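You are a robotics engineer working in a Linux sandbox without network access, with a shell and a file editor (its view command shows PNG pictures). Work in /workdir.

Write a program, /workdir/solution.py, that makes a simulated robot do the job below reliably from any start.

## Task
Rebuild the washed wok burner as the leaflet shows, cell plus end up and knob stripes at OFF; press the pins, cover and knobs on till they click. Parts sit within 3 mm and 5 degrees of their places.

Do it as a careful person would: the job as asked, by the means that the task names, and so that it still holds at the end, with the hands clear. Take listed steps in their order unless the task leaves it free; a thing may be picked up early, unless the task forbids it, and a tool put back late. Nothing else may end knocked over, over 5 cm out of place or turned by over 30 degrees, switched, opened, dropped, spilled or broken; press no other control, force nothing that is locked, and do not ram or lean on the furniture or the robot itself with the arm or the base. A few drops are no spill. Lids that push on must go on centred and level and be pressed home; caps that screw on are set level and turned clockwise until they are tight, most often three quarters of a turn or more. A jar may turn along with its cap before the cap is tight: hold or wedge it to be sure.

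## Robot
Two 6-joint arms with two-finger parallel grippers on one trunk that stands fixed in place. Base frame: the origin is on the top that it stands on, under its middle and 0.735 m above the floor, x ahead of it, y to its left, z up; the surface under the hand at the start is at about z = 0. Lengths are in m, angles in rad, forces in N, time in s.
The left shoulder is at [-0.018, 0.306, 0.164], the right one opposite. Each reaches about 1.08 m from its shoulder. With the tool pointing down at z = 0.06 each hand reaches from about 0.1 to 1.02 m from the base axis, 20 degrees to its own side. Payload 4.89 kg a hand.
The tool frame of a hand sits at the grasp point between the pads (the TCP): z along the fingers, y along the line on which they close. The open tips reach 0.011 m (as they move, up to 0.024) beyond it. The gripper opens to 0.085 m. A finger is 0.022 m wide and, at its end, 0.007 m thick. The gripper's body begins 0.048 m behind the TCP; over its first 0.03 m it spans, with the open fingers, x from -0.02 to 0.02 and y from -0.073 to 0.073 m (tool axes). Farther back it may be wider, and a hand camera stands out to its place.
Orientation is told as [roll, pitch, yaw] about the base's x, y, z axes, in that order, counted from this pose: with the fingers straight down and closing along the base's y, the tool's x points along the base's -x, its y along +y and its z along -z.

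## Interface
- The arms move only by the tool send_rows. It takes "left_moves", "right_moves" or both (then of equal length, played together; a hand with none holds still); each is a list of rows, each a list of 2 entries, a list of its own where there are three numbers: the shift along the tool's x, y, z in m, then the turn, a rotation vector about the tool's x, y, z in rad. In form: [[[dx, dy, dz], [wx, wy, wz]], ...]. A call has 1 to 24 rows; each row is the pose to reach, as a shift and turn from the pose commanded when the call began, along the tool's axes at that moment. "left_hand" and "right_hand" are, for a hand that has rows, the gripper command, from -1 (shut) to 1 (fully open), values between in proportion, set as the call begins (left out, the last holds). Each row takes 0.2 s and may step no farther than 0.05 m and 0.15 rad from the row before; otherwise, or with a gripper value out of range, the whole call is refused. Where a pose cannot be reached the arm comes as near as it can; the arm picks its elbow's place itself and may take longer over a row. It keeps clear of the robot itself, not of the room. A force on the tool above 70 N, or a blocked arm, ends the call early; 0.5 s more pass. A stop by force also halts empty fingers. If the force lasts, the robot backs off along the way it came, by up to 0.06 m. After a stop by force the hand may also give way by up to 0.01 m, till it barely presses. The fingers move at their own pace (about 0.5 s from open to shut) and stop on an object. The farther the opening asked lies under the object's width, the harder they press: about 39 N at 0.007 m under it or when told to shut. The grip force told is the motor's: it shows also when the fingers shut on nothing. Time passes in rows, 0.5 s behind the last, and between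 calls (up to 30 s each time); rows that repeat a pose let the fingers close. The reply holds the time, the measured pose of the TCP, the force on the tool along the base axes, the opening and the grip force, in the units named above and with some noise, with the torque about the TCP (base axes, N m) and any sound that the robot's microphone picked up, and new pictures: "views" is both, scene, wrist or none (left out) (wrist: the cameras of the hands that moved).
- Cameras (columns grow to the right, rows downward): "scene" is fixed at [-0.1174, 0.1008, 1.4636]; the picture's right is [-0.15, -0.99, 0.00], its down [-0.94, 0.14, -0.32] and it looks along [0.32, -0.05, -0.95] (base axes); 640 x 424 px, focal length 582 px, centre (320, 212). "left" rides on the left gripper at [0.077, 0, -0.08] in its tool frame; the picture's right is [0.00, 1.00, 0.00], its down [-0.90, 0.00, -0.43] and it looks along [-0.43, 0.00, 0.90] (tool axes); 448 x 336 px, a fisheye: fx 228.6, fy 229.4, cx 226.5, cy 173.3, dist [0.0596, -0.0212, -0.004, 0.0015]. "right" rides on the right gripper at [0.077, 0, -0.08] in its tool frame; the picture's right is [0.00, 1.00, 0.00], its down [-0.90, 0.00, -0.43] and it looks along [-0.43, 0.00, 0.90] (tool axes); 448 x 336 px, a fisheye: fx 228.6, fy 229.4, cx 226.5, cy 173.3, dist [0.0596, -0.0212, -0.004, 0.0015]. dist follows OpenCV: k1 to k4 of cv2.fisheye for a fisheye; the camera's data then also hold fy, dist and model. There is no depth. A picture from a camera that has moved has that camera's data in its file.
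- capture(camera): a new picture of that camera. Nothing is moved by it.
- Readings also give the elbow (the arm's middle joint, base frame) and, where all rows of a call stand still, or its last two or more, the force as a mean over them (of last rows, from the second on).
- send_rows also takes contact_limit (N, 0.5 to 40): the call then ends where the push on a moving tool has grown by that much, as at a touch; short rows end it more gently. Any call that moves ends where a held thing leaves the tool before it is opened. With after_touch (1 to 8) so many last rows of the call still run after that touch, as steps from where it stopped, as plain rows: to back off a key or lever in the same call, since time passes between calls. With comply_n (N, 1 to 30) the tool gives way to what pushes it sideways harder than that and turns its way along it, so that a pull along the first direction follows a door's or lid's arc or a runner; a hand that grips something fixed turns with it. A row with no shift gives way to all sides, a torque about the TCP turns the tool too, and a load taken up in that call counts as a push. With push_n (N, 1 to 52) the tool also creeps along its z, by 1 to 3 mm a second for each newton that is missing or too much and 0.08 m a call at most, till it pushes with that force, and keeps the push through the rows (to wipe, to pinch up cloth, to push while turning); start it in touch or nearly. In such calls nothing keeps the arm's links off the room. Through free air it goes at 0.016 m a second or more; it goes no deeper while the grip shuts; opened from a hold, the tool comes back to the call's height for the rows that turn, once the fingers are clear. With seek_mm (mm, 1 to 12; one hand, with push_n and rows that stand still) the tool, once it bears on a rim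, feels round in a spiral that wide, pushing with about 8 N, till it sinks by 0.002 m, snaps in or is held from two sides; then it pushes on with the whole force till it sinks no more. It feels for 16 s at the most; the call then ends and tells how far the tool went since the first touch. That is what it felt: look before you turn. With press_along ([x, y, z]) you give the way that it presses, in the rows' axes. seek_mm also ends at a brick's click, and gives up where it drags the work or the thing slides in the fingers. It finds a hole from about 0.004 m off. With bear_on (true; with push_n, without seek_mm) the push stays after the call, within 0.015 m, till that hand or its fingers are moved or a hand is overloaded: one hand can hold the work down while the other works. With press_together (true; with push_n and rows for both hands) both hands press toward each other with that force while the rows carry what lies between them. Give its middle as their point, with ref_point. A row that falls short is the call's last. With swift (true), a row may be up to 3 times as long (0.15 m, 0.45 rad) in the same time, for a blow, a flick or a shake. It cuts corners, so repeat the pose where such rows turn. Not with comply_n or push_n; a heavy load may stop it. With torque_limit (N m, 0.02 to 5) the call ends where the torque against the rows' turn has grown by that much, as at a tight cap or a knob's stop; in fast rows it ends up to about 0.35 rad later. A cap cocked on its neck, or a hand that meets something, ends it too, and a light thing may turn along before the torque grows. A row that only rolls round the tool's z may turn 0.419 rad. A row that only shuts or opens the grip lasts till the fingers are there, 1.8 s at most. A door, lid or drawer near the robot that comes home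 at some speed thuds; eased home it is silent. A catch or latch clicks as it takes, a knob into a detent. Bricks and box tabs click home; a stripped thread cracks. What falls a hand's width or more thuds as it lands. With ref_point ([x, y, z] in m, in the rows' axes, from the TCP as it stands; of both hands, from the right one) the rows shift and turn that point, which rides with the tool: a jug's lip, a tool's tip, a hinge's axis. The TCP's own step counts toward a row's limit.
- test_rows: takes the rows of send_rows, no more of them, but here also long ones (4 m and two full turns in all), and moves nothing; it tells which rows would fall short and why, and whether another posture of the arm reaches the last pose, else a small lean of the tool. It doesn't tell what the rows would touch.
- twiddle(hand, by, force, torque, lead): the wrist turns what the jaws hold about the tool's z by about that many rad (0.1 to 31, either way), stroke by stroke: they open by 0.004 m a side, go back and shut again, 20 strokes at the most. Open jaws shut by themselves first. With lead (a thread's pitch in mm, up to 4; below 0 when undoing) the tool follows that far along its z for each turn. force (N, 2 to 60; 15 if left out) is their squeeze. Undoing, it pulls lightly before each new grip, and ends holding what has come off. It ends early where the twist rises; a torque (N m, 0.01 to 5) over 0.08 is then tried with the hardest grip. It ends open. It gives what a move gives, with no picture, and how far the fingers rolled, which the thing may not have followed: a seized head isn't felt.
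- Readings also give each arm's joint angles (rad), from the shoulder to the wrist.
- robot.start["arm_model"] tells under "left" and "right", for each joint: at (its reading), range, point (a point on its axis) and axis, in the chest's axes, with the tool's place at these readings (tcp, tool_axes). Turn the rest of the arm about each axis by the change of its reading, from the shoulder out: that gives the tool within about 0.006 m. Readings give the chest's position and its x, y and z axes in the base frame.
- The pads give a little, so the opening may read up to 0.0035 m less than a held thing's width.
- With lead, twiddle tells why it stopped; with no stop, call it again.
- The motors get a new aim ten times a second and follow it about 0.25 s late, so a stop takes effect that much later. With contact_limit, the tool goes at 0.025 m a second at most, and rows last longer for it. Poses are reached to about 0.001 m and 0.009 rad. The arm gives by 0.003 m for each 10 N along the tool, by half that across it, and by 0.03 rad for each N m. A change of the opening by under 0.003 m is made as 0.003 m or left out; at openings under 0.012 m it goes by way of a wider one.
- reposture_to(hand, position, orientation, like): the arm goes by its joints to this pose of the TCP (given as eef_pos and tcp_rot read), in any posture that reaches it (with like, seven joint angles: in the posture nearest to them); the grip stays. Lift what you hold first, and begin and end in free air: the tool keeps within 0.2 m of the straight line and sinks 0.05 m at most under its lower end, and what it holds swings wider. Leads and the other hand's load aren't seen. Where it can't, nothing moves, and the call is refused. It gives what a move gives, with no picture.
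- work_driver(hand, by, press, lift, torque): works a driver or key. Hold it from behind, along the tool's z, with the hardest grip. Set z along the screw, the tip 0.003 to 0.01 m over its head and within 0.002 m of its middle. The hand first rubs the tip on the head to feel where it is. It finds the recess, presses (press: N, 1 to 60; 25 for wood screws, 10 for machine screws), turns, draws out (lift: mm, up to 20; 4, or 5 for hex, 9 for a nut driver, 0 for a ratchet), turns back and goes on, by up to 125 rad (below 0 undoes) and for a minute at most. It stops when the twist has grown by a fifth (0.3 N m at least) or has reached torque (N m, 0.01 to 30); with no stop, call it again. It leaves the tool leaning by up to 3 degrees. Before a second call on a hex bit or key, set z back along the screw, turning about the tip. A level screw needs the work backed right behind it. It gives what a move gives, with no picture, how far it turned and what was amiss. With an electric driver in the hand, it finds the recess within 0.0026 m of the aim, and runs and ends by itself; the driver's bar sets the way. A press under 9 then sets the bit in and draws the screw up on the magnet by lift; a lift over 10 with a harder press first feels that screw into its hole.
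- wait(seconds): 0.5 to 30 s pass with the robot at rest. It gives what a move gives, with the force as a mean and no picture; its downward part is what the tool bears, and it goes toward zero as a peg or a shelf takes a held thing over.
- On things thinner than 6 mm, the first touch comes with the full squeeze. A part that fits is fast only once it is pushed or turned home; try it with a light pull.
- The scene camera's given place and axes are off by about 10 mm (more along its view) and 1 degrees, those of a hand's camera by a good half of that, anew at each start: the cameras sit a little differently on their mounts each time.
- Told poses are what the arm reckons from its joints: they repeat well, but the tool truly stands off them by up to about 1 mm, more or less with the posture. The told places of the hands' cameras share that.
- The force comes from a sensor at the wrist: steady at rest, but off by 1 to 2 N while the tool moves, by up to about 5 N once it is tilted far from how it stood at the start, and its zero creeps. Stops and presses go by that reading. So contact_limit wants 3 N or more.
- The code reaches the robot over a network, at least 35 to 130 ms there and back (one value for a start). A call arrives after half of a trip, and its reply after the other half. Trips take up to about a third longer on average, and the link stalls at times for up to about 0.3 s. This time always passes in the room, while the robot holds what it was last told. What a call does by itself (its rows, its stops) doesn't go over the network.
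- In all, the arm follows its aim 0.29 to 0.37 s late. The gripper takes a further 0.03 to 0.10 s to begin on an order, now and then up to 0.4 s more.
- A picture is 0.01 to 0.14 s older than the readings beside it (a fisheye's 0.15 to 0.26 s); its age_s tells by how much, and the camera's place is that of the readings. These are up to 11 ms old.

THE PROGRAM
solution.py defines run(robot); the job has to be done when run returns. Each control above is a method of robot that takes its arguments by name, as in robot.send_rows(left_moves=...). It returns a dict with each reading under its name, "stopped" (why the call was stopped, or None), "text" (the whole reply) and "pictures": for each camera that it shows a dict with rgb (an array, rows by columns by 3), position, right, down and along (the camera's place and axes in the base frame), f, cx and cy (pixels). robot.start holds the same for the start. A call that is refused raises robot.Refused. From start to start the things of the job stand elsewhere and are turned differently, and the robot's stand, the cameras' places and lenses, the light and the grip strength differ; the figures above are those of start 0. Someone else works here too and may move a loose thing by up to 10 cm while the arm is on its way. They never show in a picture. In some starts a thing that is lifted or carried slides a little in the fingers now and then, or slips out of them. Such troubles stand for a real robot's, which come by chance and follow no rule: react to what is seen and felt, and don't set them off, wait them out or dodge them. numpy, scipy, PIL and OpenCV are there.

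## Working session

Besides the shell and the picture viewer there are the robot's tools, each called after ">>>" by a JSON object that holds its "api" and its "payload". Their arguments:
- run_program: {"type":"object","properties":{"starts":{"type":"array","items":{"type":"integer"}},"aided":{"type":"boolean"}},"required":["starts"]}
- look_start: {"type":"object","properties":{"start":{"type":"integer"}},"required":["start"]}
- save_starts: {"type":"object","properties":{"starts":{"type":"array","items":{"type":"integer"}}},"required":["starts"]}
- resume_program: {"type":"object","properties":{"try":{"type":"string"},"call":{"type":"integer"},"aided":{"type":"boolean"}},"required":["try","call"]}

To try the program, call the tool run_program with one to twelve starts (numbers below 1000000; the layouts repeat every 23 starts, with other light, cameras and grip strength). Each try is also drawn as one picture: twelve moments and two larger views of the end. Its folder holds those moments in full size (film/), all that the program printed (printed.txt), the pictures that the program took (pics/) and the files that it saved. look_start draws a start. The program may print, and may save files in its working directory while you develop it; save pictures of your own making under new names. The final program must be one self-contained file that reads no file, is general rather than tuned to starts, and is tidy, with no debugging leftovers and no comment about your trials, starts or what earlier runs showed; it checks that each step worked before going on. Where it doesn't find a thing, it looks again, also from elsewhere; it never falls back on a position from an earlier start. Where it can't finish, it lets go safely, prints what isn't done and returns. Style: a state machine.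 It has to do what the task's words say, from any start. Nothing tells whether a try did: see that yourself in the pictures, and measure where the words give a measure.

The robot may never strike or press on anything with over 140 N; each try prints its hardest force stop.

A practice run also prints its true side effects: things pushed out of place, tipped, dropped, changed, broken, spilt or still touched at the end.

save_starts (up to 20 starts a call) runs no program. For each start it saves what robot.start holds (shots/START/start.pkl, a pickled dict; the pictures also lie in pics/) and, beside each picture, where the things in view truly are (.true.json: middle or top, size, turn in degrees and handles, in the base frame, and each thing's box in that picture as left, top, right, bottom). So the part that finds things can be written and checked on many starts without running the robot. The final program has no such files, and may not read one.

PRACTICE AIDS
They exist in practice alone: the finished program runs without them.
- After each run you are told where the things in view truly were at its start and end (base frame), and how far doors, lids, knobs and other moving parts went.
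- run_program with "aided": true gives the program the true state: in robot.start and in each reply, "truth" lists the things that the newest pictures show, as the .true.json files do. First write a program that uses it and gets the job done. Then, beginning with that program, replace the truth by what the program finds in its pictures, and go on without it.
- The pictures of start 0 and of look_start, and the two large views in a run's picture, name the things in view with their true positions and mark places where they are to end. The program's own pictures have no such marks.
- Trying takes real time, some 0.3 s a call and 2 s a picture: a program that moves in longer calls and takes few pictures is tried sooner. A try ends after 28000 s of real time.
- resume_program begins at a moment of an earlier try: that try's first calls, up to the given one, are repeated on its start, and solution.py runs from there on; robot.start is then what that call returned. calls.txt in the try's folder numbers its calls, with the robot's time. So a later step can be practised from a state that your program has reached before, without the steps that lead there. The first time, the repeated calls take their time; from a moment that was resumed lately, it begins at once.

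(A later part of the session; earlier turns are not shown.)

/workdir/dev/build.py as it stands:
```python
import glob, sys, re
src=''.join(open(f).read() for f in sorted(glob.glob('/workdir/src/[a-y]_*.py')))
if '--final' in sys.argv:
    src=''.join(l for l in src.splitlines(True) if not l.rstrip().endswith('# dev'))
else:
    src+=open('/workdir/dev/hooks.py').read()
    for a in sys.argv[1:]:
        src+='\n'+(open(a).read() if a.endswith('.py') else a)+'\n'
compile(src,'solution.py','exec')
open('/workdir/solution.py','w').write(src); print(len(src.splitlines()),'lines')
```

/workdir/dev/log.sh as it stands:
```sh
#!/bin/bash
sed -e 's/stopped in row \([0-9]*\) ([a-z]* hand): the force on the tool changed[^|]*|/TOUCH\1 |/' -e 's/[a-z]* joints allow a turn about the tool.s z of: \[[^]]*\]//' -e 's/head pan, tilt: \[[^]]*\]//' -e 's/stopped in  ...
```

```bash
cd /workdir
python3 dev/build.py "STOP_AFTER_SURVEY=1" "Scene.find_parts=lambda *a,**k:None" "Scene.find_mat=lambda *a,**k:None"
```

```text
1569 lines
```

>>> {"api": "run_program", "payload": {"starts": [92,93,95,96,98,99,100,101,102,103,104,105]}}

```text
start 92: the program ran to its end; ended at 113 s after 41 calls; force stops 0; side effects: none; picture: runs/011_start92/film.png
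truly, at the start (base frame, m): wok burner case middle [0.292, 0.069, 0.05], turned -95.0 degrees; blue drip pan middle [0.42, 0.346, 0.01], turned -92.0 degrees; burner head middle [0.196, 0.298, 0.022], turned -72.0 degrees; brass flame ring middle [0.227, 0.469, 0.008], turned -112.0 degrees; brass centre burner middle [0.238, -0.278, 0.019], turned -62.0 degrees; red cell middle [0.328, -0.295, 0.039], turned -90.0 degrees; wok support arm middle [0.414, -0.144, 0.04], turned 0.0 degrees; wok support arm middle [0.414, -0.192, 0.04], turned 0.0 degrees; wok support arm middle [0.414, -0.24, 0.04], turned 0.0 degrees; wok support arm middle [0.414, -0.288, 0.04], turned 0.0 degrees; wok support arm middle [0.414, -0.336, 0.04], turned 0.0 degrees; chrome bezel middle [0.238, -0.14, 0.02], turned -90.0 degrees; chrome bezel middle [0.238, -0.212, 0.02], turned -90.0 degrees; cell cover middle [0.628, -0.156, 0.011], turned -20.0 degrees; white spark pin middle [0.186, -0.42, 0.022], turned -110.0 degrees; black gas knob middle [0.104, -0.144, 0.012], turned -15.0 degrees
truly, at the end (base frame, m): wok burner case middle [0.292, 0.069, 0.05], turned -95.0 degrees; blue drip pan middle [0.42, 0.346, 0.01], turned -92.0 degrees; burner head middle [0.196, 0.298, 0.022], turned -72.0 degrees; brass flame ring middle [0.227, 0.469, 0.008], turned -112.0 degrees; brass centre burner middle [0.238, -0.278, 0.019], turned -62.0 degrees; red cell middle [0.328, -0.295, 0.039], turned -90.0 degrees; wok support arm middle [0.414, -0.144, 0.04], turned 0.0 degrees; wok support arm middle [0.414, -0.192, 0.04], turned 0.0 degrees; wok support arm middle [0.414, -0.24, 0.04], turned 0.0 degrees; wok support arm middle [0.414, -0.288, 0.04], turned 0.0 degrees; wok support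 arm middle [0.414, -0.336, 0.04], turned 0.0 degrees; chrome bezel middle [0.238, -0.14, 0.02], turned -90.0 degrees; chrome bezel middle [0.238, -0.212, 0.02], turned -90.0 degrees; cell cover middle [0.628, -0.156, 0.011], turned -20.0 degrees; white spark pin middle [0.186, -0.42, 0.022], turned -110.0 degrees; black gas knob middle [0.104, -0.144, 0.012], turned -15.0 degrees
    [snap 0 left]
    [snap 1 right]
    -- survey 0.0
    look left [0.24 0.06 0.25] 2.59 24.9
    [snap 2 left]
    look left [0.46 0.15 0.22] 0.86 11.9
    [snap 3 left]
    look left [ 0.3  -0.01  0.23] 0.52 7.0
    [snap 4 left]
    look left [0.27 0.35 0.22] 9.38 223.7
    [snap 5 left]
    look left [0.29 0.6  0.2 ] 14.08 388.4
    [snap 6 left]
    look left [0.53 0.53 0.19] 12.53 318.2
    [snap 7 left]
    look left [0.54 0.36 0.22] 4.5 240.1
    [snap 8 left]
    look left [-0.04  0.24  0.19] 4.63 195.3
    [snap 9 left]
    look left [-0.04  0.61  0.24] 4.96 161.8
    [snap 10 left]
    look right [0.22 0.2  0.23] 0.07 2.7
    [snap 11 right]
    look right [ 0.15 -0.02  0.24] 0.05 1.6
    [snap 12 right]
    look right [0.43 0.02 0.22] 0.05 1.2
    [snap 13 right]
    look right [ 0.37 -0.38  0.18] 16.98 387.6
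    [snap 14 right]
    look right [ 0.48 -0.41  0.17] 11.08 292.1
    [snap 15 right]
    look right [ 0.16 -0.2   0.19] 5.6 231.6
    [snap 16 right]
    look right [ 0.23 -0.44  0.16] 7.01 182.4
    [snap 17 right]
    look right [ 0.6  -0.48  0.19] 5.41 143.9
    [snap 18 right]
    look right [ 0.64 -0.06  0.23] 2.67 110.8
    [snap 19 right]
case [0.327  0.0662 0.    ] -0.07909265133547934 walls -0.6400000000000001 0.7720000000000002 0.7460000000000001 cpu 23.117940365
   drip pan None
   white spark pin None
   copper flame sensor None
   burner head None
   flame ring None
   centre burner None
   support arm None
   support arm None
   support arm None
   support arm None
   support arm None
   cell None
   cell cover None
   bezel None
   bezel None
   knob None
   knob None
cpu 23.118793006

start 93: the program ran to its end; ended at 63 s after 19 calls; force stops 0; side effects: none; picture: runs/011_start93/film.png
truly, at the start (base frame, m): wok burner case middle [0.304, 0.161, 0.05], turned -93.0 degrees; blue drip pan middle [0.428, 0.45, 0.01], turned -90.0 degrees; burner head middle [0.221, 0.39, 0.022], turned 22.0 degrees; brass flame ring middle [0.171, 0.562, 0.008], turned -143.0 degrees; brass centre burner middle [0.349, -0.062, 0.019], turned -116.0 degrees; red cell middle [0.364, -0.193, 0.039], turned -91.0 degrees; wok support arm middle [0.453, -0.043, 0.04], turned -1.0 degrees; wok support arm middle [0.452, -0.091, 0.04], turned -1.0 degrees; wok support arm middle [0.451, -0.139, 0.04], turned -1.0 degrees; wok support arm middle [0.45, -0.187, 0.04], turned -1.0 degrees; wok support arm middle [0.449, -0.235, 0.04], turned -1.0 degrees; chrome bezel middle [0.277, -0.036, 0.02], turned -91.0 degrees; chrome bezel middle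 [0.276, -0.108, 0.02], turned -91.0 degrees; cell cover middle [0.401, -0.346, 0.011], turned -71.0 degrees; white spark pin middle [0.53, -0.054, 0.022], turned -50.0 degrees; black gas knob middle [0.227, -0.18, 0.018], turned -65.0 degrees
truly, at the end (base frame, m): wok burner case middle [0.304, 0.161, 0.05], turned -93.0 degrees; blue drip pan middle [0.428, 0.45, 0.01], turned -90.0 degrees; burner head middle [0.221, 0.39, 0.022], turned 22.0 degrees; brass flame ring middle [0.171, 0.562, 0.008], turned -143.0 degrees; brass centre burner middle [0.349, -0.062, 0.019], turned -116.0 degrees; red cell middle [0.364, -0.193, 0.039], turned -91.0 degrees; wok support arm middle [0.453, -0.043, 0.04], turned -1.0 degrees; wok support arm middle [0.452, -0.091, 0.04], turned -1.0 degrees; wok support arm middle [0.451, -0.139, 0.04], turned -1.0 degrees; wok support arm middle [0.45, -0.187, 0.04], turned -1.0 degrees; wok support arm middle [0.449, -0.235, 0.04], turned -1.0 degrees; chrome bezel middle [0.277, -0.036, 0.02], turned -91.0 degrees; chrome bezel middle [0.276, -0.108, 0.02], turned -91.0 degrees; cell cover middle [0.401, -0.346, 0.011], turned -71.0 degrees; white spark pin middle [0.53, -0.054, 0.022], turned -50.0 degrees; black gas knob middle [0.227, -0.18, 0.018], turned -65.0 degrees
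    [snap 0 left]
    [snap 1 right]
    -- survey 0.0
    look left [ 0.38 -0.03  0.17] 14.74 255.2
    [snap 2 left]
    look left [0.25 0.25 0.15] 8.71 172.2
    [snap 3 left]
    look left [ 0.35 -0.19  0.16] 6.86 132.0
    [snap 4 left]
    look left [0.4  0.22 0.16] 2.32 85.3
    [snap 5 left]
    look left [ 0.21 -0.1   0.15] 2.39 60.4
    [snap 6 left]
    look left [ 0.48 -0.16  0.15] 1.39 44.8
    [snap 7 left]
    look left [ 0.49 -0.13  0.16] 0.54 33.4
    [snap 8 left]
    look left [0.26 0.08 0.15] 0.68 26.7
    [snap 9 left]
    look left [0.49 0.15 0.19] 0.7 19.1
    [snap 10 left]
Trouble: the case was not found
    -- recover 62.5
cpu 22.823055116

start 95: the program ran to its end; ended at 130 s after 50 calls; force stops 0; side effects: none; picture: runs/011_start95/film.png
truly, at the start (base frame, m): wok burner case middle [0.307, -0.034, 0.05], turned 91.0 degrees; blue drip pan middle [0.409, 0.282, 0.01], turned -90.0 degrees; burner head middle [0.214, 0.189, 0.022], turned 52.0 degrees; brass flame ring middle [0.03, 0.225, 0.008], turned -177.0 degrees; brass centre burner middle [0.401, -0.332, 0.019], turned -86.0 degrees; red cell middle [0.395, -0.394, 0.039], turned -98.0 degrees; wok support arm middle [0.5, -0.256, 0.04], turned -8.0 degrees; wok support arm middle [0.494, -0.303, 0.04], turned -8.0 degrees; wok support arm middle [0.487, -0.351, 0.04], turned -8.0 degrees; wok support arm middle [0.481, -0.398, 0.04], turned -8.0 degrees; wok support arm middle [0.474, -0.446, 0.04], turned -8.0 degrees; chrome bezel middle [0.327, -0.228, 0.02], turned -98.0 degrees; chrome bezel middle [0.317, -0.299, 0.02], turned -98.0 degrees; cell cover middle [0.198, -0.458, 0.011], turned -106.0 degrees; white spark pin middle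 [0.563, -0.26, 0.03], turned 159.0 degrees; black gas knob middle [0.321, -0.399, 0.02], turned -31.0 degrees
truly, at the end (base frame, m): blue drip pan middle [0.409, 0.282, 0.01], turned -90.0 degrees; red cell middle [0.395, -0.394, 0.039], turned -98.0 degrees; wok support arm middle [0.487, -0.351, 0.04], turned -8.0 degrees; wok support arm middle [0.481, -0.398, 0.04], turned -8.0 degrees; wok support arm middle [0.474, -0.446, 0.04], turned -8.0 degrees; cell cover middle [0.198, -0.458, 0.011], turned -106.0 degrees; copper flame sensor middle [0.269, -0.532, 0.022], turned 154.0 degrees; black gas knob middle [0.318, -0.472, 0.018], turned 175.0 degrees; grey drying board middle [0.415, -0.341, 0.011], turned -98.0 degrees
    [snap 0 left]
    [snap 1 right]
    -- survey 0.0
    look left [0.32 0.02 0.24] 2.13 22.5
    [snap 2 left]
    look left [ 0.2  -0.14  0.25] 0.74 9.8
    [snap 3 left]
    look left [ 0.37 -0.05  0.24] 0.41 5.6
    [snap 4 left]
    look left [0.47 0.32 0.21] 20.45 339.5
    [snap 5 left]
    look left [0.38 0.45 0.18] 14.94 384.2
    [snap 6 left]
    look left [0.14 0.24 0.2 ] 11.14 304.9
    [snap 7 left]
    look left [0.54 0.09 0.18] 6.38 243.2
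    [snap 8 left]
    look left [0.16 0.62 0.2 ] 5.05 198.8
    [snap 9 left]
    look left [0.56 0.58 0.22] 4.45 162.6
    [snap 10 left]
    look right [ 0.43 -0.06  0.23] 0.04 2.6
    [snap 11 right]
    look right [0.15 0.07 0.23] 0.08 1.5
    [snap 12 right]
    look right [ 0.38 -0.13  0.26] 0.02 1.0
    [snap 13 right]
    look right [ 0.43 -0.61  0.18] 16.46 397.6
    [snap 14 right]
    look right [ 0.61 -0.53  0.18] 9.75 282.7
    [snap 15 right]
    look right [-0.01 -0.62  0.24] 7.06 232.6
    [snap 16 right]
    look right [ 0.35 -0.4   0.17] 4.65 191.9
    [snap 17 right]
    look right [ 0.07 -0.19  0.21] 4.73 159.0
    [snap 18 right]
    look right [ 0.23 -0.64  0.2 ] 3.17 134.4
    [snap 19 right]
    look right [ 0.57 -0.26  0.2 ] 3.79 105.5
    [snap 20 right]
    look right [-0.09 -0.23  0.18] 1.63 80.7
    [snap 21 right]
    look right [ 0.65 -0.46  0.16] 1.66 69.8
    [snap 22 right]
case [ 0.2724 -0.0344 -0.    ] -3.1242625510919964 walls -0.7420000000000002 0.6720000000000002 0.7460000000000001 cpu 25.431415456
   drip pan None
   white spark pin None
   copper flame sensor None
   burner head None
   flame ring None
   centre burner None
   support arm None
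   support arm None
   support arm None
   support arm None
   support arm None
   cell None
   cell cover None
   bezel None
   bezel None
   knob None
   knob None
cpu 25.432292788

start 96: the program ran to its end; ended at 119 s after 46 calls; force stops 0; side effects: none; picture: runs/011_start96/film.png
truly, at the start (base frame, m): wok burner case middle [0.357, -0.139, 0.05], turned -90.0 degrees; blue drip pan middle [0.388, 0.21, 0.01], turned -87.0 degrees; burner head middle [0.179, 0.127, 0.022], turned 57.0 degrees; brass flame ring middle [0.18, 0.324, 0.008], turned -173.0 degrees; brass centre burner middle [0.307, -0.415, 0.019], turned -109.0 degrees; red cell middle [0.328, -0.495, 0.039], turned -90.0 degrees; wok support arm middle [0.414, -0.344, 0.04], turned 0.0 degrees; wok support arm middle [0.414, -0.392, 0.04], turned 0.0 degrees; wok support arm middle [0.414, -0.44, 0.04], turned 0.0 degrees; wok support arm middle [0.414, -0.488, 0.04], turned 0.0 degrees; wok support arm middle [0.414, -0.536, 0.04], turned 0.0 degrees; chrome bezel middle [0.238, -0.34, 0.02], turned -90.0 degrees; chrome bezel middle [0.238, -0.412, 0.02], turned -90.0 degrees; cell cover middle [0.496, -0.376, 0.016], turned -7.0 degrees; white spark pin middle [0.166, -0.554, 0.022], turned 140.0 degrees; black gas knob middle [0.238, -0.48, 0.02], turned -55.0 degrees
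truly, at the end (base frame, m): wok burner case middle [0.357, -0.139, 0.05], turned -90.0 degrees; blue drip pan middle [0.388, 0.21, 0.01], turned -87.0 degrees; burner head middle [0.179, 0.127, 0.022], turned 57.0 degrees; brass flame ring middle [0.18, 0.324, 0.008], turned -173.0 degrees; brass centre burner middle [0.307, -0.415, 0.019], turned -109.0 degrees; red cell middle [0.328, -0.495, 0.039], turned -90.0 degrees; wok support arm middle [0.414, -0.344, 0.04], turned 0.0 degrees; wok support arm middle [0.414, -0.392, 0.04], turned 0.0 degrees; wok support arm middle [0.414, -0.44, 0.04], turned 0.0 degrees; wok support arm middle [0.414, -0.488, 0.04], turned 0.0 degrees; wok support arm middle [0.414, -0.536, 0.04], turned 0.0 degrees; chrome bezel middle [0.238, -0.34, 0.02], turned -90.0 degrees; chrome bezel middle [0.238, -0.412, 0.02], turned -90.0 degrees; cell cover middle [0.496, -0.376, 0.016], turned -7.0 degrees; white spark pin middle [0.166, -0.554, 0.022], turned 140.0 degrees; black gas knob middle [0.238, -0.48, 0.02], turned -55.0 degrees
    [snap 0 left]
    [snap 1 right]
    -- survey 0.0
    look left [ 0.33 -0.12  0.22] 2.75 25.8
    [snap 2 left]
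    look left [ 0.41 -0.24  0.24] 0.61 10.6
    [snap 3 left]
    look left [ 0.24 -0.18  0.26] 0.41 6.3
    [snap 4 left]
    look left [0.45 0.25 0.17] 19.58 462.6
    [snap 5 left]
    look left [0.27 0.14 0.18] 14.27 395.7
    [snap 6 left]
    look left [0.27 0.35 0.19] 7.18 310.1
    [snap 7 left]
    look left [ 0.57 -0.03  0.17] 7.13 266.3
    [snap 8 left]
    look left [0.53 0.38 0.17] 5.11 223.0
    [snap 9 left]
    look left [0.18 0.11 0.2 ] 3.81 186.9
    [snap 10 left]
    look right [ 0.5  -0.11  0.23] 0.09 2.7
    [snap 11 right]
    look right [ 0.18 -0.04  0.26] 0.04 1.3
    [snap 12 right]
    look right [ 0.44 -0.25  0.22] 0.04 1.0
    [snap 13 right]
    look right [ 0.45 -0.66  0.17] 15.82 363.4
    [snap 14 right]
    look right [ 0.06 -0.64  0.23] 11.95 281.5
    [snap 15 right]
    look right [ 0.27 -0.56  0.2 ] 7.59 214.2
    [snap 16 right]
    look right [ 0.66 -0.57  0.18] 5.42 165.2
    [snap 17 right]
    look right [ 0.58 -0.74  0.19] 2.46 129.2
    [snap 18 right]
    look right [ 0.01 -0.2   0.19] 2.39 108.4
    [snap 19 right]
    look right [-0.08 -0.73  0.16] 2.4 90.8
    [snap 20 right]
    look right [ 0.42 -0.57  0.22] 1.15 71.7
    [snap 21 right]
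case [ 0.3917 -0.1394  0.    ] -0.005511262840996049 walls -0.8420000000000003 0.5700000000000001 0.7480000000000001 cpu 24.849198634
   drip pan None
   white spark pin None
   copper flame sensor None
   burner head None
   flame ring None
   centre burner None
   support arm None
   support arm None
   support arm None
   support arm None
   support arm None
   cell None
   cell cover None
   bezel None
   bezel None
   knob None
   knob None
cpu 24.849885775

start 98: the program ran to its end; ended at 109 s after 43 calls; force stops 0; side effects: none; picture: runs/011_start98/film.png
truly, at the start (base frame, m): wok burner case middle [0.297, 0.066, 0.05], turned -94.0 degrees; blue drip pan middle [0.428, 0.35, 0.01], turned -90.0 degrees; burner head middle [0.173, 0.288, 0.022], turned -101.0 degrees; brass flame ring middle [0.225, 0.493, 0.008], turned -60.0 degrees; brass centre burner middle [0.27, -0.219, 0.019], turned -66.0 degrees; red cell middle [0.28, -0.293, 0.039], turned -92.0 degrees; wok support arm middle [0.371, -0.145, 0.04], turned -2.0 degrees; wok support arm middle [0.37, -0.193, 0.04], turned -2.0 degrees; wok support arm middle [0.368, -0.241, 0.04], turned -2.0 degrees; wok support arm middle [0.367, -0.289, 0.04], turned -2.0 degrees; wok support arm middle [0.365, -0.337, 0.04], turned -2.0 degrees; chrome bezel middle [0.196, -0.135, 0.02], turned -92.0 degrees; chrome bezel middle [0.193, -0.207, 0.02], turned -92.0 degrees; cell cover middle [0.513, -0.395, 0.011], turned 115.0 degrees; white spark pin middle [0.518, -0.155, 0.022], turned -176.0 degrees; black gas knob middle [0.191, -0.275, 0.02], turned -57.0 degrees
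truly, at the end (base frame, m): wok burner case middle [0.297, 0.066, 0.05], turned -94.0 degrees; blue drip pan middle [0.428, 0.35, 0.01], turned -90.0 degrees; burner head middle [0.173, 0.288, 0.022], turned -101.0 degrees; brass flame ring middle [0.225, 0.493, 0.008], turned -60.0 degrees; brass centre burner middle [0.27, -0.219, 0.019], turned -66.0 degrees; red cell middle [0.28, -0.293, 0.039], turned -92.0 degrees; wok support arm middle [0.371, -0.145, 0.04], turned -2.0 degrees; wok support arm middle [0.37, -0.193, 0.04], turned -2.0 degrees; wok support arm middle [0.368, -0.241, 0.04], turned -2.0 degrees; wok support arm middle [0.367, -0.289, 0.04], turned -2.0 degrees; wok support arm middle [0.365, -0.337, 0.04], turned -2.0 degrees; chrome bezel middle [0.196, -0.135, 0.02], turned -92.0 degrees; chrome bezel middle [0.193, -0.207, 0.02], turned -92.0 degrees; cell cover middle [0.513, -0.395, 0.011], turned 115.0 degrees; black gas knob middle [0.191, -0.275, 0.02], turned -57.0 degrees; black gas knob middle [0.272, -0.455, 0.012], turned -16.0 degrees
    [snap 0 left]
    [snap 1 right]
    -- survey 0.0
    look left [ 0.37 -0.04  0.17] 14.46 257.6
    [snap 2 left]
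    look left [0.31 0.11 0.26] 2.36 19.5
    [snap 3 left]
    look left [0.15 0.01 0.22] 0.56 7.8
    [snap 4 left]
    look left [0.45 0.28 0.17] 13.81 248.9
    [snap 5 left]
    look left [0.47 0.57 0.18] 18.85 394.2
    [snap 6 left]
    look left [0.19 0.61 0.21] 10.24 292.9
    [snap 7 left]
    look left [0.17 0.29 0.21] 5.09 239.9
    [snap 8 left]
    look left [0.54 0.34 0.27] 4.5 203.7
    [snap 9 left]
    look left [-0.03  0.64  0.19] 3.41 170.3
    [snap 10 left]
    look left [0.3  0.6  0.18] 2.2 147.0
    [snap 11 left]
    look right [0.43 0.19 0.23] 0.13 4.0
    [snap 12 right]
    look right [0.21 0.17 0.22] 0.08 2.3
    [snap 13 right]
    look right [ 0.36 -0.08  0.24] 0.09 1.3
    [snap 14 right]
    look right [ 0.3  -0.44  0.21] 13.99 369.2
    [snap 15 right]
    look right [ 0.57 -0.4   0.24] 9.48 277.6
    [snap 16 right]
    look right [ 0.14 -0.19  0.18] 6.98 219.4
    [snap 17 right]
    look right [ 0.65 -0.04  0.24] 3.17 167.8
    [snap 18 right]
    look right [ 0.61 -0.48  0.22] 3.31 146.7
    [snap 19 right]
    look right [ 0.21 -0.55  0.21] 2.83 121.0
    [snap 20 right]
case [0.3317 0.0635 0.    ] -0.07032853164612875 walls -0.6420000000000001 0.7720000000000002 0.7460000000000001 cpu 26.493822767
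   drip pan None
   white spark pin None
   copper flame sensor None
   burner head None
   flame ring None
   centre burner None
   support arm None
   support arm None
   support arm None
   support arm None
   support arm None
   cell None
   cell cover None
   bezel None
   bezel None
   knob None
   knob None
cpu 26.494503037

start 99: the program ran to its end; ended at 100 s after 37 calls; force stops 0; side effects: none; picture: runs/011_start99/film.png
truly, at the start (base frame, m): wok burner case middle [0.357, 0.061, 0.05], turned -89.0 degrees; blue drip pan middle [0.421, 0.361, 0.01], turned -90.0 degrees; burner head middle [0.216, 0.359, 0.022], turned 31.0 degrees; brass flame ring middle [0.278, 0.575, 0.008], turned -70.0 degrees; brass centre burner middle [0.333, -0.259, 0.019], turned -94.0 degrees; red cell middle [0.329, -0.309, 0.039], turned -94.0 degrees; wok support arm middle [0.426, -0.165, 0.04], turned -4.0 degrees; wok support arm middle [0.423, -0.213, 0.04], turned -4.0 degrees; wok support arm middle [0.419, -0.261, 0.04], turned -4.0 degrees; wok support arm middle [0.416, -0.309, 0.04], turned -4.0 degrees; wok support arm middle [0.412, -0.356, 0.04], turned -4.0 degrees; chrome bezel middle [0.251, -0.148, 0.02], turned -94.0 degrees; chrome bezel middle [0.246, -0.22, 0.02], turned -94.0 degrees; cell cover middle [0.274, -0.36, 0.019], turned 176.0 degrees; white spark pin middle [0.326, -0.367, 0.03], turned -7.0 degrees; black gas knob middle [0.241, -0.287, 0.02], turned -59.0 degrees
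truly, at the end (base frame, m): wok burner case middle [0.357, 0.061, 0.05], turned -89.0 degrees; blue drip pan middle [0.421, 0.361, 0.01], turned -90.0 degrees; burner head middle [0.216, 0.359, 0.022], turned 31.0 degrees; brass flame ring middle [0.278, 0.575, 0.008], turned -70.0 degrees; red cell middle [0.329, -0.309, 0.039], turned -94.0 degrees; wok support arm middle [0.426, -0.165, 0.04], turned -4.0 degrees; wok support arm middle [0.416, -0.309, 0.04], turned -4.0 degrees; wok support arm middle [0.412, -0.356, 0.04], turned -4.0 degrees; chrome bezel middle [0.251, -0.148, 0.02], turned -94.0 degrees; cell cover middle [0.274, -0.36, 0.019], turned 176.0 degrees; white spark pin middle [0.326, -0.367, 0.03], turned -7.0 degrees; copper flame sensor middle [0.328, -0.427, 0.022], turned -90.0 degrees; black gas knob middle [0.096, -0.244, 0.012], turned -5.0 degrees; grey drying board middle [0.346, -0.255, 0.011], turned -94.0 degrees
    [snap 0 left]
    [snap 1 right]
    -- survey 0.0
    look left [ 0.27 -0.07  0.17] 13.89 252.9
    [snap 2 left]
    look left [0.36 0.16 0.24] 1.88 15.0
    [snap 3 left]
    look left [0.43 0.05 0.25] 0.35 6.5
    [snap 4 left]
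    look left [0.51 0.3  0.17] 14.55 256.7
    [snap 5 left]
    look left [0.47 0.57 0.18] 18.15 411.7
    [snap 6 left]
    look left [0.23 0.67 0.21] 11.34 313.9
    [snap 7 left]
    look left [-0.02  0.18  0.2 ] 8.33 252.3
    [snap 8 left]
    look left [0.54 0.39 0.17] 3.34 200.3
    [snap 9 left]
    look left [-0.03  0.68  0.17] 3.86 169.2
    [snap 10 left]
    look left [0.22 0.22 0.19] 3.0 141.7
    [snap 11 left]
    look right [0.47 0.16 0.26] 0.06 2.9
    [snap 12 right]
    look right [ 0.25 -0.05  0.24] 0.08 1.7
    [snap 13 right]
    look right [ 0.44 -0.04  0.24] 0.04 0.9
    [snap 14 right]
    look right [ 0.55 -0.41  0.2 ] 13.91 333.9
    [snap 15 right]
    look right [ 0.25 -0.37  0.21] 11.89 255.5
    [snap 16 right]
    look right [ 0.28 -0.58  0.2 ] 5.09 192.5
    [snap 17 right]
case [ 0.3918  0.0618 -0.    ] 0.013381750973283266 walls -0.6420000000000001 0.7700000000000002 0.7420000000000001 cpu 23.753974404
   drip pan None
   white spark pin None
   copper flame sensor None
   burner head None
   flame ring None
   centre burner None
   support arm None
   support arm None
   support arm None
   support arm None
   support arm None
   cell None
   cell cover None
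   bezel None
   bezel None
   knob None
   knob None
cpu 23.754757694

start 100: the program ran to its end; ended at 118 s after 44 calls; force stops 0; side effects: none; picture: runs/011_start100/film.png
truly, at the start (base frame, m): wok burner case middle [0.352, 0.163, 0.05], turned -96.0 degrees; blue drip pan middle [0.419, 0.475, 0.01], turned -86.0 degrees; burner head middle [0.231, 0.387, 0.022], turned -96.0 degrees; brass flame ring middle [0.203, 0.576, 0.008], turned 45.0 degrees; brass centre burner middle [0.328, -0.145, 0.019], turned -90.0 degrees; red cell middle [0.328, -0.195, 0.039], turned -90.0 degrees; wok support arm middle [0.414, -0.044, 0.04], turned 0.0 degrees; wok support arm middle [0.414, -0.092, 0.04], turned 0.0 degrees; wok support arm middle [0.414, -0.14, 0.04], turned 0.0 degrees; wok support arm middle [0.414, -0.188, 0.04], turned 0.0 degrees; wok support arm middle [0.414, -0.236, 0.04], turned 0.0 degrees; chrome bezel middle [0.238, -0.04, 0.02], turned -90.0 degrees; chrome bezel middle [0.238, -0.112, 0.02], turned -90.0 degrees; cell cover middle [0.538, -0.076, 0.011], turned -176.0 degrees; white spark pin middle [0.187, -0.285, 0.022], turned 30.0 degrees; black gas knob middle [0.238, -0.18, 0.02], turned -55.0 degrees
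truly, at the end (base frame, m): wok burner case middle [0.352, 0.163, 0.05], turned -96.0 degrees; blue drip pan middle [0.419, 0.475, 0.01], turned -86.0 degrees; burner head middle [0.231, 0.387, 0.022], turned -96.0 degrees; brass flame ring middle [0.203, 0.576, 0.008], turned 45.0 degrees; brass centre burner middle [0.328, -0.145, 0.019], turned -90.0 degrees; red cell middle [0.328, -0.195, 0.039], turned -90.0 degrees; wok support arm middle [0.414, -0.044, 0.04], turned 0.0 degrees; wok support arm middle [0.414, -0.092, 0.04], turned 0.0 degrees; wok support arm middle [0.414, -0.14, 0.04], turned 0.0 degrees; wok support arm middle [0.414, -0.188, 0.04], turned 0.0 degrees; wok support arm middle [0.414, -0.236, 0.04], turned 0.0 degrees; chrome bezel middle [0.238, -0.04, 0.02], turned -90.0 degrees; chrome bezel middle [0.238, -0.112, 0.02], turned -90.0 degrees; cell cover middle [0.538, -0.076, 0.011], turned -176.0 degrees; white spark pin middle [0.187, -0.285, 0.022], turned 30.0 degrees; black gas knob middle [0.238, -0.18, 0.02], turned -55.0 degrees
    [snap 0 left]
    [snap 1 right]
    -- survey 0.0
    look left [0.42 0.03 0.16] 14.47 256.1
    [snap 2 left]
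    look left [0.33 0.22 0.24] 2.41 18.7
    [snap 3 left]
    look left [0.38 0.07 0.23] 0.41 7.3
    [snap 4 left]
    look left [0.51 0.34 0.17] 9.42 190.9
    [snap 5 left]
    look left [0.45 0.66 0.18] 20.35 435.5
    [snap 6 left]
    look left [0.21 0.77 0.18] 14.05 330.4
    [snap 7 left]
    look left [-0.03  0.24  0.16] 6.76 263.7
    [snap 8 left]
    look left [-0.05  0.66  0.2 ] 5.39 219.9
    [snap 9 left]
    look left [0.5  0.55 0.18] 3.88 190.2
    [snap 10 left]
    look left [0.17 0.17 0.18] 2.56 146.5
    [snap 11 left]
    look right [0.38 0.28 0.22] 0.09 2.0
    [snap 12 right]
    look right [0.52 0.24 0.23] 0.03 0.9
    [snap 13 right]
    look right [0.5  0.26 0.26] 0.01 0.6
    [snap 14 right]
    look right [ 0.27 -0.4   0.22] 12.62 331.2
    [snap 15 right]
    look right [ 0.5  -0.33  0.19] 8.81 254.6
    [snap 16 right]
    look right [ 0.25 -0.26  0.19] 7.93 204.7
    [snap 17 right]
    look right [ 0.1  -0.1   0.18] 3.63 144.2
    [snap 18 right]
    look right [ 0.67 -0.17  0.19] 2.41 115.1
    [snap 19 right]
case [ 0.3862  0.1591 -0.    ] -0.1002343571914457 walls -0.542 0.8700000000000003 0.7460000000000001 cpu 20.488054514
   drip pan None
   white spark pin None
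   copper flame sensor None
   burner head None
   flame ring None
   centre burner None
   support arm None
   support arm None
   support arm None
   support arm None
   support arm None
   cell None
   cell cover None
   bezel None
   bezel None
   knob None
   knob None
cpu 20.488672004

start 101: the program ran to its end; ended at 91 s after 37 calls; force stops 0; side effects: none; picture: runs/011_start101/film.png
truly, at the start (base frame, m): wok burner case middle [0.327, 0.067, 0.05], turned -85.0 degrees; blue drip pan middle [0.428, 0.35, 0.01], turned -90.0 degrees; burner head middle [0.17, 0.303, 0.022], turned 109.0 degrees; brass flame ring middle [0.243, 0.479, 0.008], turned -95.0 degrees; brass centre burner middle [0.324, -0.239, 0.019], turned -89.0 degrees; red cell middle [0.325, -0.289, 0.039], turned -89.0 degrees; wok support arm middle [0.409, -0.137, 0.04], turned 1.0 degrees; wok support arm middle [0.41, -0.185, 0.04], turned 1.0 degrees; wok support arm middle [0.41, -0.233, 0.04], turned 1.0 degrees; wok support arm middle [0.411, -0.281, 0.04], turned 1.0 degrees; wok support arm middle [0.412, -0.329, 0.04], turned 1.0 degrees; chrome bezel middle [0.233, -0.135, 0.02], turned -89.0 degrees; chrome bezel middle [0.234, -0.207, 0.02], turned -89.0 degrees; cell cover middle [0.375, -0.476, 0.011], turned 123.0 degrees; white spark pin middle [0.494, -0.105, 0.022], turned 5.0 degrees; black gas knob middle [0.243, -0.315, 0.02], turned 25.0 degrees
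truly, at the end (base frame, m): wok burner case middle [0.327, 0.067, 0.05], turned -85.0 degrees; blue drip pan middle [0.428, 0.35, 0.01], turned -90.0 degrees; burner head middle [0.17, 0.303, 0.022], turned 109.0 degrees; brass flame ring middle [0.243, 0.479, 0.008], turned -95.0 degrees; brass centre burner middle [0.324, -0.239, 0.019], turned -89.0 degrees; red cell middle [0.325, -0.289, 0.039], turned -89.0 degrees; wok support arm middle [0.409, -0.137, 0.04], turned 1.0 degrees; wok support arm middle [0.41, -0.185, 0.04], turned 1.0 degrees; wok support arm middle [0.41, -0.233, 0.04], turned 1.0 degrees; wok support arm middle [0.411, -0.281, 0.04], turned 1.0 degrees; wok support arm middle [0.412, -0.329, 0.04], turned 1.0 degrees; chrome bezel middle [0.233, -0.135, 0.02], turned -89.0 degrees; chrome bezel middle [0.234, -0.207, 0.02], turned -89.0 degrees; cell cover middle [0.375, -0.476, 0.011], turned 123.0 degrees; white spark pin middle [0.494, -0.105, 0.022], turned 5.0 degrees; black gas knob middle [0.243, -0.315, 0.02], turned 25.0 degrees
    [snap 0 left]
    [snap 1 right]
    -- survey 0.0
    look left [0.35 0.13 0.16] 14.57 255.1
    [snap 2 left]
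    look left [0.29 0.01 0.26] 1.21 11.3
    [snap 3 left]
    look left [ 0.47 -0.02  0.24] 0.34 4.8
    [snap 4 left]
    look left [0.51 0.37 0.19] 14.74 262.1
    [snap 5 left]
    look left [0.32 0.52 0.18] 17.43 375.7
    [snap 6 left]
    look left [0.13 0.68 0.19] 8.38 289.1
    [snap 7 left]
    look left [-0.01  0.18  0.17] 6.93 246.8
    [snap 8 left]
    look left [0.55 0.61 0.19] 5.42 202.2
    [snap 9 left]
    look left [0.57 0.3  0.21] 3.9 156.1
    [snap 10 left]
    look right [0.47 0.06 0.24] 0.06 2.5
    [snap 11 right]
    look right [0.18 0.16 0.23] 0.07 1.3
    [snap 12 right]
    look right [0.3  0.   0.24] 0.02 0.8
    [snap 13 right]
    look right [ 0.54 -0.39  0.23] 14.41 375.7
    [snap 14 right]
    look right [ 0.28 -0.52  0.24] 10.26 294.2
    [snap 15 right]
    look right [ 0.19 -0.22  0.17] 8.49 227.1
    [snap 16 right]
    look right [ 0.38 -0.27  0.2 ] 3.62 163.2
    [snap 17 right]
    look right [ 0.65 -0.24  0.22] 3.28 139.7
    [snap 18 right]
case [ 0.3615  0.07   -0.    ] 0.07961759973073355 walls -0.6380000000000001 0.7700000000000002 0.7440000000000001 cpu 21.281460922
   drip pan None
   white spark pin None
   copper flame sensor None
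   burner head None
   flame ring None
   centre burner None
   support arm None
   support arm None
   support arm None
   support arm None
   support arm None
   cell None
   cell cover None
   bezel None
   bezel None
   knob None
   knob None
cpu 21.283664245

start 102: the program ran to its end; ended at 97 s after 38 calls; force stops 0; side effects: none; picture: runs/011_start102/film.png
truly, at the start (base frame, m): wok burner case middle [0.33, 0.101, 0.05], turned -90.0 degrees; blue drip pan middle [0.374, 0.396, 0.01], turned -92.0 degrees; burner head middle [0.183, 0.336, 0.022], turned 94.0 degrees; brass flame ring middle [0.193, 0.535, 0.008], turned -177.0 degrees; brass centre burner middle [0.337, -0.197, 0.019], turned -89.0 degrees; red cell middle [0.337, -0.247, 0.039], turned -89.0 degrees; wok support arm middle [0.422, -0.095, 0.04], turned 1.0 degrees; wok support arm middle [0.422, -0.143, 0.04], turned 1.0 degrees; wok support arm middle [0.423, -0.191, 0.04], turned 1.0 degrees; wok support arm middle [0.423, -0.239, 0.04], turned 1.0 degrees; wok support arm middle [0.424, -0.287, 0.04], turned 1.0 degrees; chrome bezel middle [0.246, -0.093, 0.02], turned -89.0 degrees; chrome bezel middle [0.246, -0.165, 0.02], turned -89.0 degrees; cell cover middle [0.095, -0.055, 0.011], turned 162.0 degrees; white spark pin middle [0.345, -0.37, 0.022], turned 37.0 degrees; black gas knob middle [0.278, -0.234, 0.02], turned 80.0 degrees
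truly, at the end (base frame, m): wok burner case middle [0.33, 0.101, 0.05], turned -90.0 degrees; blue drip pan middle [0.374, 0.396, 0.01], turned -92.0 degrees; burner head middle [0.183, 0.336, 0.022], turned 94.0 degrees; brass flame ring middle [0.193, 0.535, 0.008], turned -177.0 degrees; brass centre burner middle [0.337, -0.197, 0.019], turned -89.0 degrees; red cell middle [0.337, -0.247, 0.039], turned -89.0 degrees; wok support arm middle [0.422, -0.095, 0.04], turned 1.0 degrees; wok support arm middle [0.422, -0.143, 0.04], turned 1.0 degrees; wok support arm middle [0.423, -0.191, 0.04], turned 1.0 degrees; wok support arm middle [0.423, -0.239, 0.04], turned 1.0 degrees; wok support arm middle [0.424, -0.287, 0.04], turned 1.0 degrees; chrome bezel middle [0.246, -0.093, 0.02], turned -89.0 degrees; chrome bezel middle [0.246, -0.165, 0.02], turned -89.0 degrees; cell cover middle [0.095, -0.055, 0.011], turned 162.0 degrees; white spark pin middle [0.345, -0.37, 0.022], turned 37.0 degrees; black gas knob middle [0.278, -0.234, 0.02], turned 80.0 degrees
    [snap 0 left]
    [snap 1 right]
    -- survey 0.0
    look left [0.31 0.08 0.26] 3.33 27.1
    [snap 2 left]
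    look left [ 0.28 -0.08  0.15] 10.57 192.4
    [snap 3 left]
    look left [ 0.39 -0.24  0.14] 5.8 138.4
    [snap 4 left]
    look left [0.4  0.2  0.24] 0.42 8.9
    [snap 5 left]
    look left [0.25 0.38 0.18] 8.66 225.5
    [snap 6 left]
    look left [0.21 0.16 0.17] 5.07 168.6
    [snap 7 left]
    look left [0.5  0.35 0.19] 4.42 143.4
    [snap 8 left]
    look left [0.39 0.61 0.2 ] 15.89 320.1
    [snap 9 left]
    look left [0.2  0.61 0.17] 7.93 239.2
    [snap 10 left]
    look left [0.55 0.69 0.19] 4.31 190.7
    [snap 11 left]
    look left [0.01 0.73 0.25] 2.81 155.8
    [snap 12 left]
    look left [-0.04  0.25  0.21] 2.41 137.8
    [snap 13 left]
    look right [ 0.38 -0.02  0.26] 0.07 3.0
    [snap 14 right]
    look right [0.2  0.2  0.23] 0.06 1.4
    [snap 15 right]
    look right [ 0.46 -0.01  0.22] 0.05 1.0
    [snap 16 right]
    look right [ 0.55 -0.44  0.2 ] 8.61 271.5
    [snap 17 right]
    look right [ 0.32 -0.5   0.2 ] 7.23 198.0
    [snap 18 right]
case [ 0.3645  0.1016 -0.    ] 0.006839209702967202 walls -0.5920000000000001 0.8180000000000003 0.7440000000000001 cpu 28.25331173
   drip pan None
   white spark pin None
   copper flame sensor None
   burner head None
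   flame ring None
   centre burner None
   support arm None
   support arm None
   support arm None
   support arm None
   support arm None
   cell None
   cell cover None
   bezel None
   bezel None
   knob None
   knob None
cpu 28.255689832

start 103: the program ran to its end; ended at 129 s after 50 calls; force stops 0; side effects: none; picture: runs/011_start103/film.png
truly, at the start (base frame, m): wok burner case middle [0.351, 0.175, 0.05], turned -88.0 degrees; blue drip pan middle [0.428, 0.45, 0.01], turned -90.0 degrees; burner head middle [0.242, 0.394, 0.022], turned 5.0 degrees; brass flame ring middle [0.239, 0.565, 0.008], turned -91.0 degrees; brass centre burner middle [0.328, -0.145, 0.019], turned -90.0 degrees; red cell middle [0.328, -0.195, 0.039], turned -90.0 degrees; wok support arm middle [0.414, -0.044, 0.04], turned 0.0 degrees; wok support arm middle [0.414, -0.092, 0.04], turned 0.0 degrees; wok support arm middle [0.414, -0.14, 0.04], turned 0.0 degrees; wok support arm middle [0.414, -0.188, 0.04], turned 0.0 degrees; wok support arm middle [0.414, -0.236, 0.04], turned 0.0 degrees; chrome bezel middle [0.238, -0.04, 0.02], turned -90.0 degrees; chrome bezel middle [0.238, -0.112, 0.02], turned -90.0 degrees; cell cover middle [0.633, 0.085, 0.011], turned -144.0 degrees; white spark pin middle [0.379, -0.264, 0.03], turned 168.0 degrees; black gas knob middle [0.393, -0.338, 0.012], turned 178.0 degrees
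truly, at the end (base frame, m): wok burner case middle [0.351, 0.175, 0.05], turned -88.0 degrees; blue drip pan middle [0.428, 0.45, 0.01], turned -90.0 degrees; burner head middle [0.242, 0.394, 0.022], turned 5.0 degrees; brass flame ring middle [0.239, 0.565, 0.008], turned -91.0 degrees; brass centre burner middle [0.328, -0.145, 0.019], turned -90.0 degrees; red cell middle [0.328, -0.195, 0.039], turned -90.0 degrees; wok support arm middle [0.414, -0.044, 0.04], turned 0.0 degrees; wok support arm middle [0.414, -0.092, 0.04], turned 0.0 degrees; wok support arm middle [0.414, -0.14, 0.04], turned 0.0 degrees; wok support arm middle [0.414, -0.188, 0.04], turned 0.0 degrees; wok support arm middle [0.414, -0.236, 0.04], turned 0.0 degrees; chrome bezel middle [0.238, -0.04, 0.02], turned -90.0 degrees; chrome bezel middle [0.238, -0.112, 0.02], turned -90.0 degrees; cell cover middle [0.633, 0.085, 0.011], turned -144.0 degrees; white spark pin middle [0.379, -0.264, 0.03], turned 168.0 degrees; black gas knob middle [0.393, -0.338, 0.012], turned 178.0 degrees
    [snap 0 left]
    [snap 1 right]
    -- survey 0.0
    look left [0.34 0.16 0.22] 3.02 26.7
    [snap 2 left]
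    look left [0.21 0.27 0.22] 0.65 10.7
    [snap 3 left]
    look left [0.43 0.05 0.24] 0.48 6.7
    [snap 4 left]
    look left [0.52 0.34 0.18] 10.49 158.9
    [snap 5 left]
    look left [0.3  0.57 0.19] 18.6 396.7
    [snap 6 left]
    look left [0.49 0.71 0.18] 10.28 301.4
    [snap 7 left]
    look left [0.1  0.66 0.17] 7.17 240.4
    [snap 8 left]
    look left [0.01 0.23 0.17] 4.33 195.0
    [snap 9 left]
    look left [0.49 0.52 0.26] 3.33 166.4
    [snap 10 left]
    look left [-0.07  0.72  0.18] 1.69 135.4
    [snap 11 left]
    look right [0.49 0.2  0.22] 0.1 3.2
    [snap 12 right]
    look right [0.29 0.07 0.26] 0.06 1.4
    [snap 13 right]
    look right [0.49 0.15 0.23] 0.03 0.8
    [snap 14 right]
    look right [ 0.22 -0.24  0.19] 14.53 353.9
    [snap 15 right]
    look right [ 0.49 -0.33  0.2 ] 10.35 259.7
    [snap 16 right]
    look right [ 0.21 -0.26  0.19] 5.33 197.0
    [snap 17 right]
    look right [ 0.38 -0.12  0.19] 3.54 144.0
    [snap 18 right]
    look right [ 0.59 -0.34  0.26] 2.43 122.3
    [snap 19 right]
    look right [0.06 0.02 0.21] 1.47 104.4
    [snap 20 right]
    look right [ 0.65 -0.19  0.18] 1.42 89.1
    [snap 21 right]
case [ 0.3853  0.1759 -0.    ] 0.03524529433757443 walls -0.542 0.8720000000000003 0.7460000000000001 cpu 25.203118465
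   drip pan None
   white spark pin None
   copper flame sensor None
   burner head None
   flame ring None
   centre burner None
   support arm None
   support arm None
   support arm None
   support arm None
   support arm None
   cell None
   cell cover None
   bezel None
   bezel None
   knob None
   knob None
cpu 25.203787526

start 104: the program ran to its end; ended at 68 s after 19 calls; force stops 0; side effects: none; picture: runs/011_start104/film.png
truly, at the start (base frame, m): wok burner case middle [0.34, 0.059, 0.05], turned -91.0 degrees; blue drip pan middle [0.42, 0.348, 0.01], turned -93.0 degrees; burner head middle [0.192, 0.285, 0.022], turned 2.0 degrees; brass flame ring middle [0.224, 0.463, 0.008], turned -165.0 degrees; brass centre burner middle [0.328, -0.245, 0.019], turned -90.0 degrees; red cell middle [0.328, -0.295, 0.039], turned -90.0 degrees; wok support arm middle [0.414, -0.144, 0.04], turned 0.0 degrees; wok support arm middle [0.414, -0.192, 0.04], turned 0.0 degrees; wok support arm middle [0.414, -0.24, 0.04], turned 0.0 degrees; wok support arm middle [0.414, -0.288, 0.04], turned 0.0 degrees; wok support arm middle [0.414, -0.336, 0.04], turned 0.0 degrees; chrome bezel middle [0.238, -0.14, 0.02], turned -90.0 degrees; chrome bezel middle [0.238, -0.212, 0.02], turned -90.0 degrees; white spark pin middle [0.323, -0.366, 0.03], turned 142.0 degrees; black gas knob middle [0.254, -0.298, 0.02], turned 180.0 degrees; copper flame sensor middle [0.431, -0.394, 0.022], turned -24.0 degrees
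truly, at the end (base frame, m): wok burner case middle [0.34, 0.059, 0.05], turned -91.0 degrees; blue drip pan middle [0.42, 0.348, 0.01], turned -93.0 degrees; burner head middle [0.192, 0.285, 0.022], turned 2.0 degrees; brass flame ring middle [0.224, 0.463, 0.008], turned -165.0 degrees; brass centre burner middle [0.328, -0.245, 0.019], turned -90.0 degrees; red cell middle [0.328, -0.295, 0.039], turned -90.0 degrees; wok support arm middle [0.414, -0.144, 0.04], turned 0.0 degrees; wok support arm middle [0.414, -0.192, 0.04], turned 0.0 degrees; wok support arm middle [0.414, -0.24, 0.04], turned 0.0 degrees; wok support arm middle [0.414, -0.288, 0.04], turned 0.0 degrees; wok support arm middle [0.414, -0.336, 0.04], turned 0.0 degrees; chrome bezel middle [0.238, -0.14, 0.02], turned -90.0 degrees; chrome bezel middle [0.238, -0.212, 0.02], turned -90.0 degrees; white spark pin middle [0.323, -0.366, 0.03], turned 142.0 degrees; black gas knob middle [0.254, -0.298, 0.02], turned 180.0 degrees; copper flame sensor middle [0.431, -0.394, 0.022], turned -24.0 degrees
    [snap 0 left]
    [snap 1 right]
    -- survey 0.0
    look left [0.36 0.06 0.16] 12.19 234.9
    [snap 2 left]
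    look left [ 0.31 -0.11  0.15] 9.17 160.3
    [snap 3 left]
    look left [ 0.41 -0.24  0.16] 4.33 107.5
    [snap 4 left]
    look left [0.34 0.27 0.16] 3.45 81.4
    [snap 5 left]
    look left [0.49 0.05 0.16] 1.23 53.1
    [snap 6 left]
    look left [0.26 0.24 0.19] 0.84 40.1
    [snap 7 left]
    look left [ 0.17 -0.02  0.14] 0.58 30.7
    [snap 8 left]
    look left [ 0.5  -0.11  0.15] 0.46 24.6
    [snap 9 left]
    look left [ 0.17 -0.16  0.19] 0.43 19.3
    [snap 10 left]
Trouble: the case was not found
    -- recover 67.7
cpu 32.347902287

start 105: the program ran to its end; ended at 116 s after 44 calls; force stops 0; side effects: none; picture: runs/011_start105/film.png
truly, at the start (base frame, m): wok burner case middle [0.33, 0.166, 0.05], turned -94.0 degrees; blue drip pan middle [0.417, 0.489, 0.01], turned -91.0 degrees; burner head middle [0.233, 0.389, 0.022], turned -98.0 degrees; brass flame ring middle [0.148, 0.574, 0.008], turned 68.0 degrees; brass centre burner middle [0.328, -0.145, 0.019], turned -90.0 degrees; red cell middle [0.328, -0.195, 0.039], turned -90.0 degrees; wok support arm middle [0.414, -0.044, 0.04], turned 0.0 degrees; wok support arm middle [0.414, -0.092, 0.04], turned 0.0 degrees; wok support arm middle [0.414, -0.14, 0.04], turned 0.0 degrees; wok support arm middle [0.414, -0.188, 0.04], turned 0.0 degrees; wok support arm middle [0.414, -0.236, 0.04], turned 0.0 degrees; chrome bezel middle [0.238, -0.04, 0.02], turned -90.0 degrees; chrome bezel middle [0.238, -0.112, 0.02], turned -90.0 degrees; cell cover middle [0.467, -0.371, 0.011], turned 158.0 degrees; white spark pin middle [0.419, -0.284, 0.022], turned 20.0 degrees; black gas knob middle [0.238, -0.18, 0.02], turned -55.0 degrees
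truly, at the end (base frame, m): wok burner case middle [0.33, 0.166, 0.05], turned -94.0 degrees; blue drip pan middle [0.417, 0.489, 0.01], turned -91.0 degrees; burner head middle [0.233, 0.389, 0.022], turned -98.0 degrees; brass flame ring middle [0.148, 0.574, 0.008], turned 68.0 degrees; brass centre burner middle [0.328, -0.145, 0.019], turned -90.0 degrees; red cell middle [0.328, -0.195, 0.039], turned -90.0 degrees; wok support arm middle [0.414, -0.044, 0.04], turned 0.0 degrees; wok support arm middle [0.414, -0.092, 0.04], turned 0.0 degrees; wok support arm middle [0.414, -0.14, 0.04], turned 0.0 degrees; wok support arm middle [0.414, -0.188, 0.04], turned 0.0 degrees; wok support arm middle [0.414, -0.236, 0.04], turned 0.0 degrees; chrome bezel middle [0.238, -0.04, 0.02], turned -90.0 degrees; chrome bezel middle [0.238, -0.112, 0.02], turned -90.0 degrees; cell cover middle [0.467, -0.371, 0.011], turned 158.0 degrees; white spark pin middle [0.419, -0.284, 0.022], turned 20.0 degrees; black gas knob middle [0.238, -0.18, 0.02], turned -55.0 degrees
    [snap 0 left]
    [snap 1 right]
    -- survey 0.0
    look left [ 0.39 -0.1   0.17] 15.59 249.7
    [snap 2 left]
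    look left [0.28 0.19 0.15] 11.5 167.8
    [snap 3 left]
    look left [ 0.36 -0.2   0.14] 4.89 112.4
    [snap 4 left]
    look left [0.47 0.23 0.15] 2.37 78.6
    [snap 5 left]
    look left [0.38 0.06 0.25] 0.53 7.8
    [snap 6 left]
    look left [0.43 0.37 0.21] 4.38 150.1
    [snap 7 left]
    look left [0.25 0.61 0.19] 20.3 416.6
    [snap 8 left]
    look left [0.53 0.68 0.2 ] 15.36 314.5
    [snap 9 left]
    look left [0.17 0.77 0.18] 6.5 235.4
    [snap 10 left]
    look left [-0.04  0.23  0.18] 5.49 195.6
    [snap 11 left]
    look left [0.43 0.55 0.2 ] 2.65 162.8
    [snap 12 left]
    look left [0.08 0.78 0.21] 3.31 135.8
    [snap 13 left]
    look right [0.19 0.2  0.23] 0.07 3.6
    [snap 14 right]
    look right [0.33 0.12 0.23] 0.06 2.0
    [snap 15 right]
    look right [0.18 0.05 0.23] 0.05 1.0
    [snap 16 right]
    look right [ 0.59 -0.17  0.18] 8.54 251.7
    [snap 17 right]
    look right [ 0.27 -0.38  0.19] 6.84 195.6
    [snap 18 right]
    look right [ 0.18 -0.2   0.17] 4.71 153.9
    [snap 19 right]
    look right [ 0.58 -0.37  0.18] 3.06 118.3
    [snap 20 right]
    look right [ 0.62 -0.12  0.26] 1.24 94.1
    [snap 21 right]
case [ 0.3648  0.1642 -0.    ] -0.07513562192331377 walls -0.54 0.8720000000000003 0.7460000000000001 cpu 25.766751884
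   drip pan None
   white spark pin None
   copper flame sensor None
   burner head None
   flame ring None
   centre burner None
   support arm None
   support arm None
   support arm None
   support arm None
   support arm None
   cell None
   cell cover None
   bezel None
   bezel None
   knob None
   knob None
cpu 25.768630076
```

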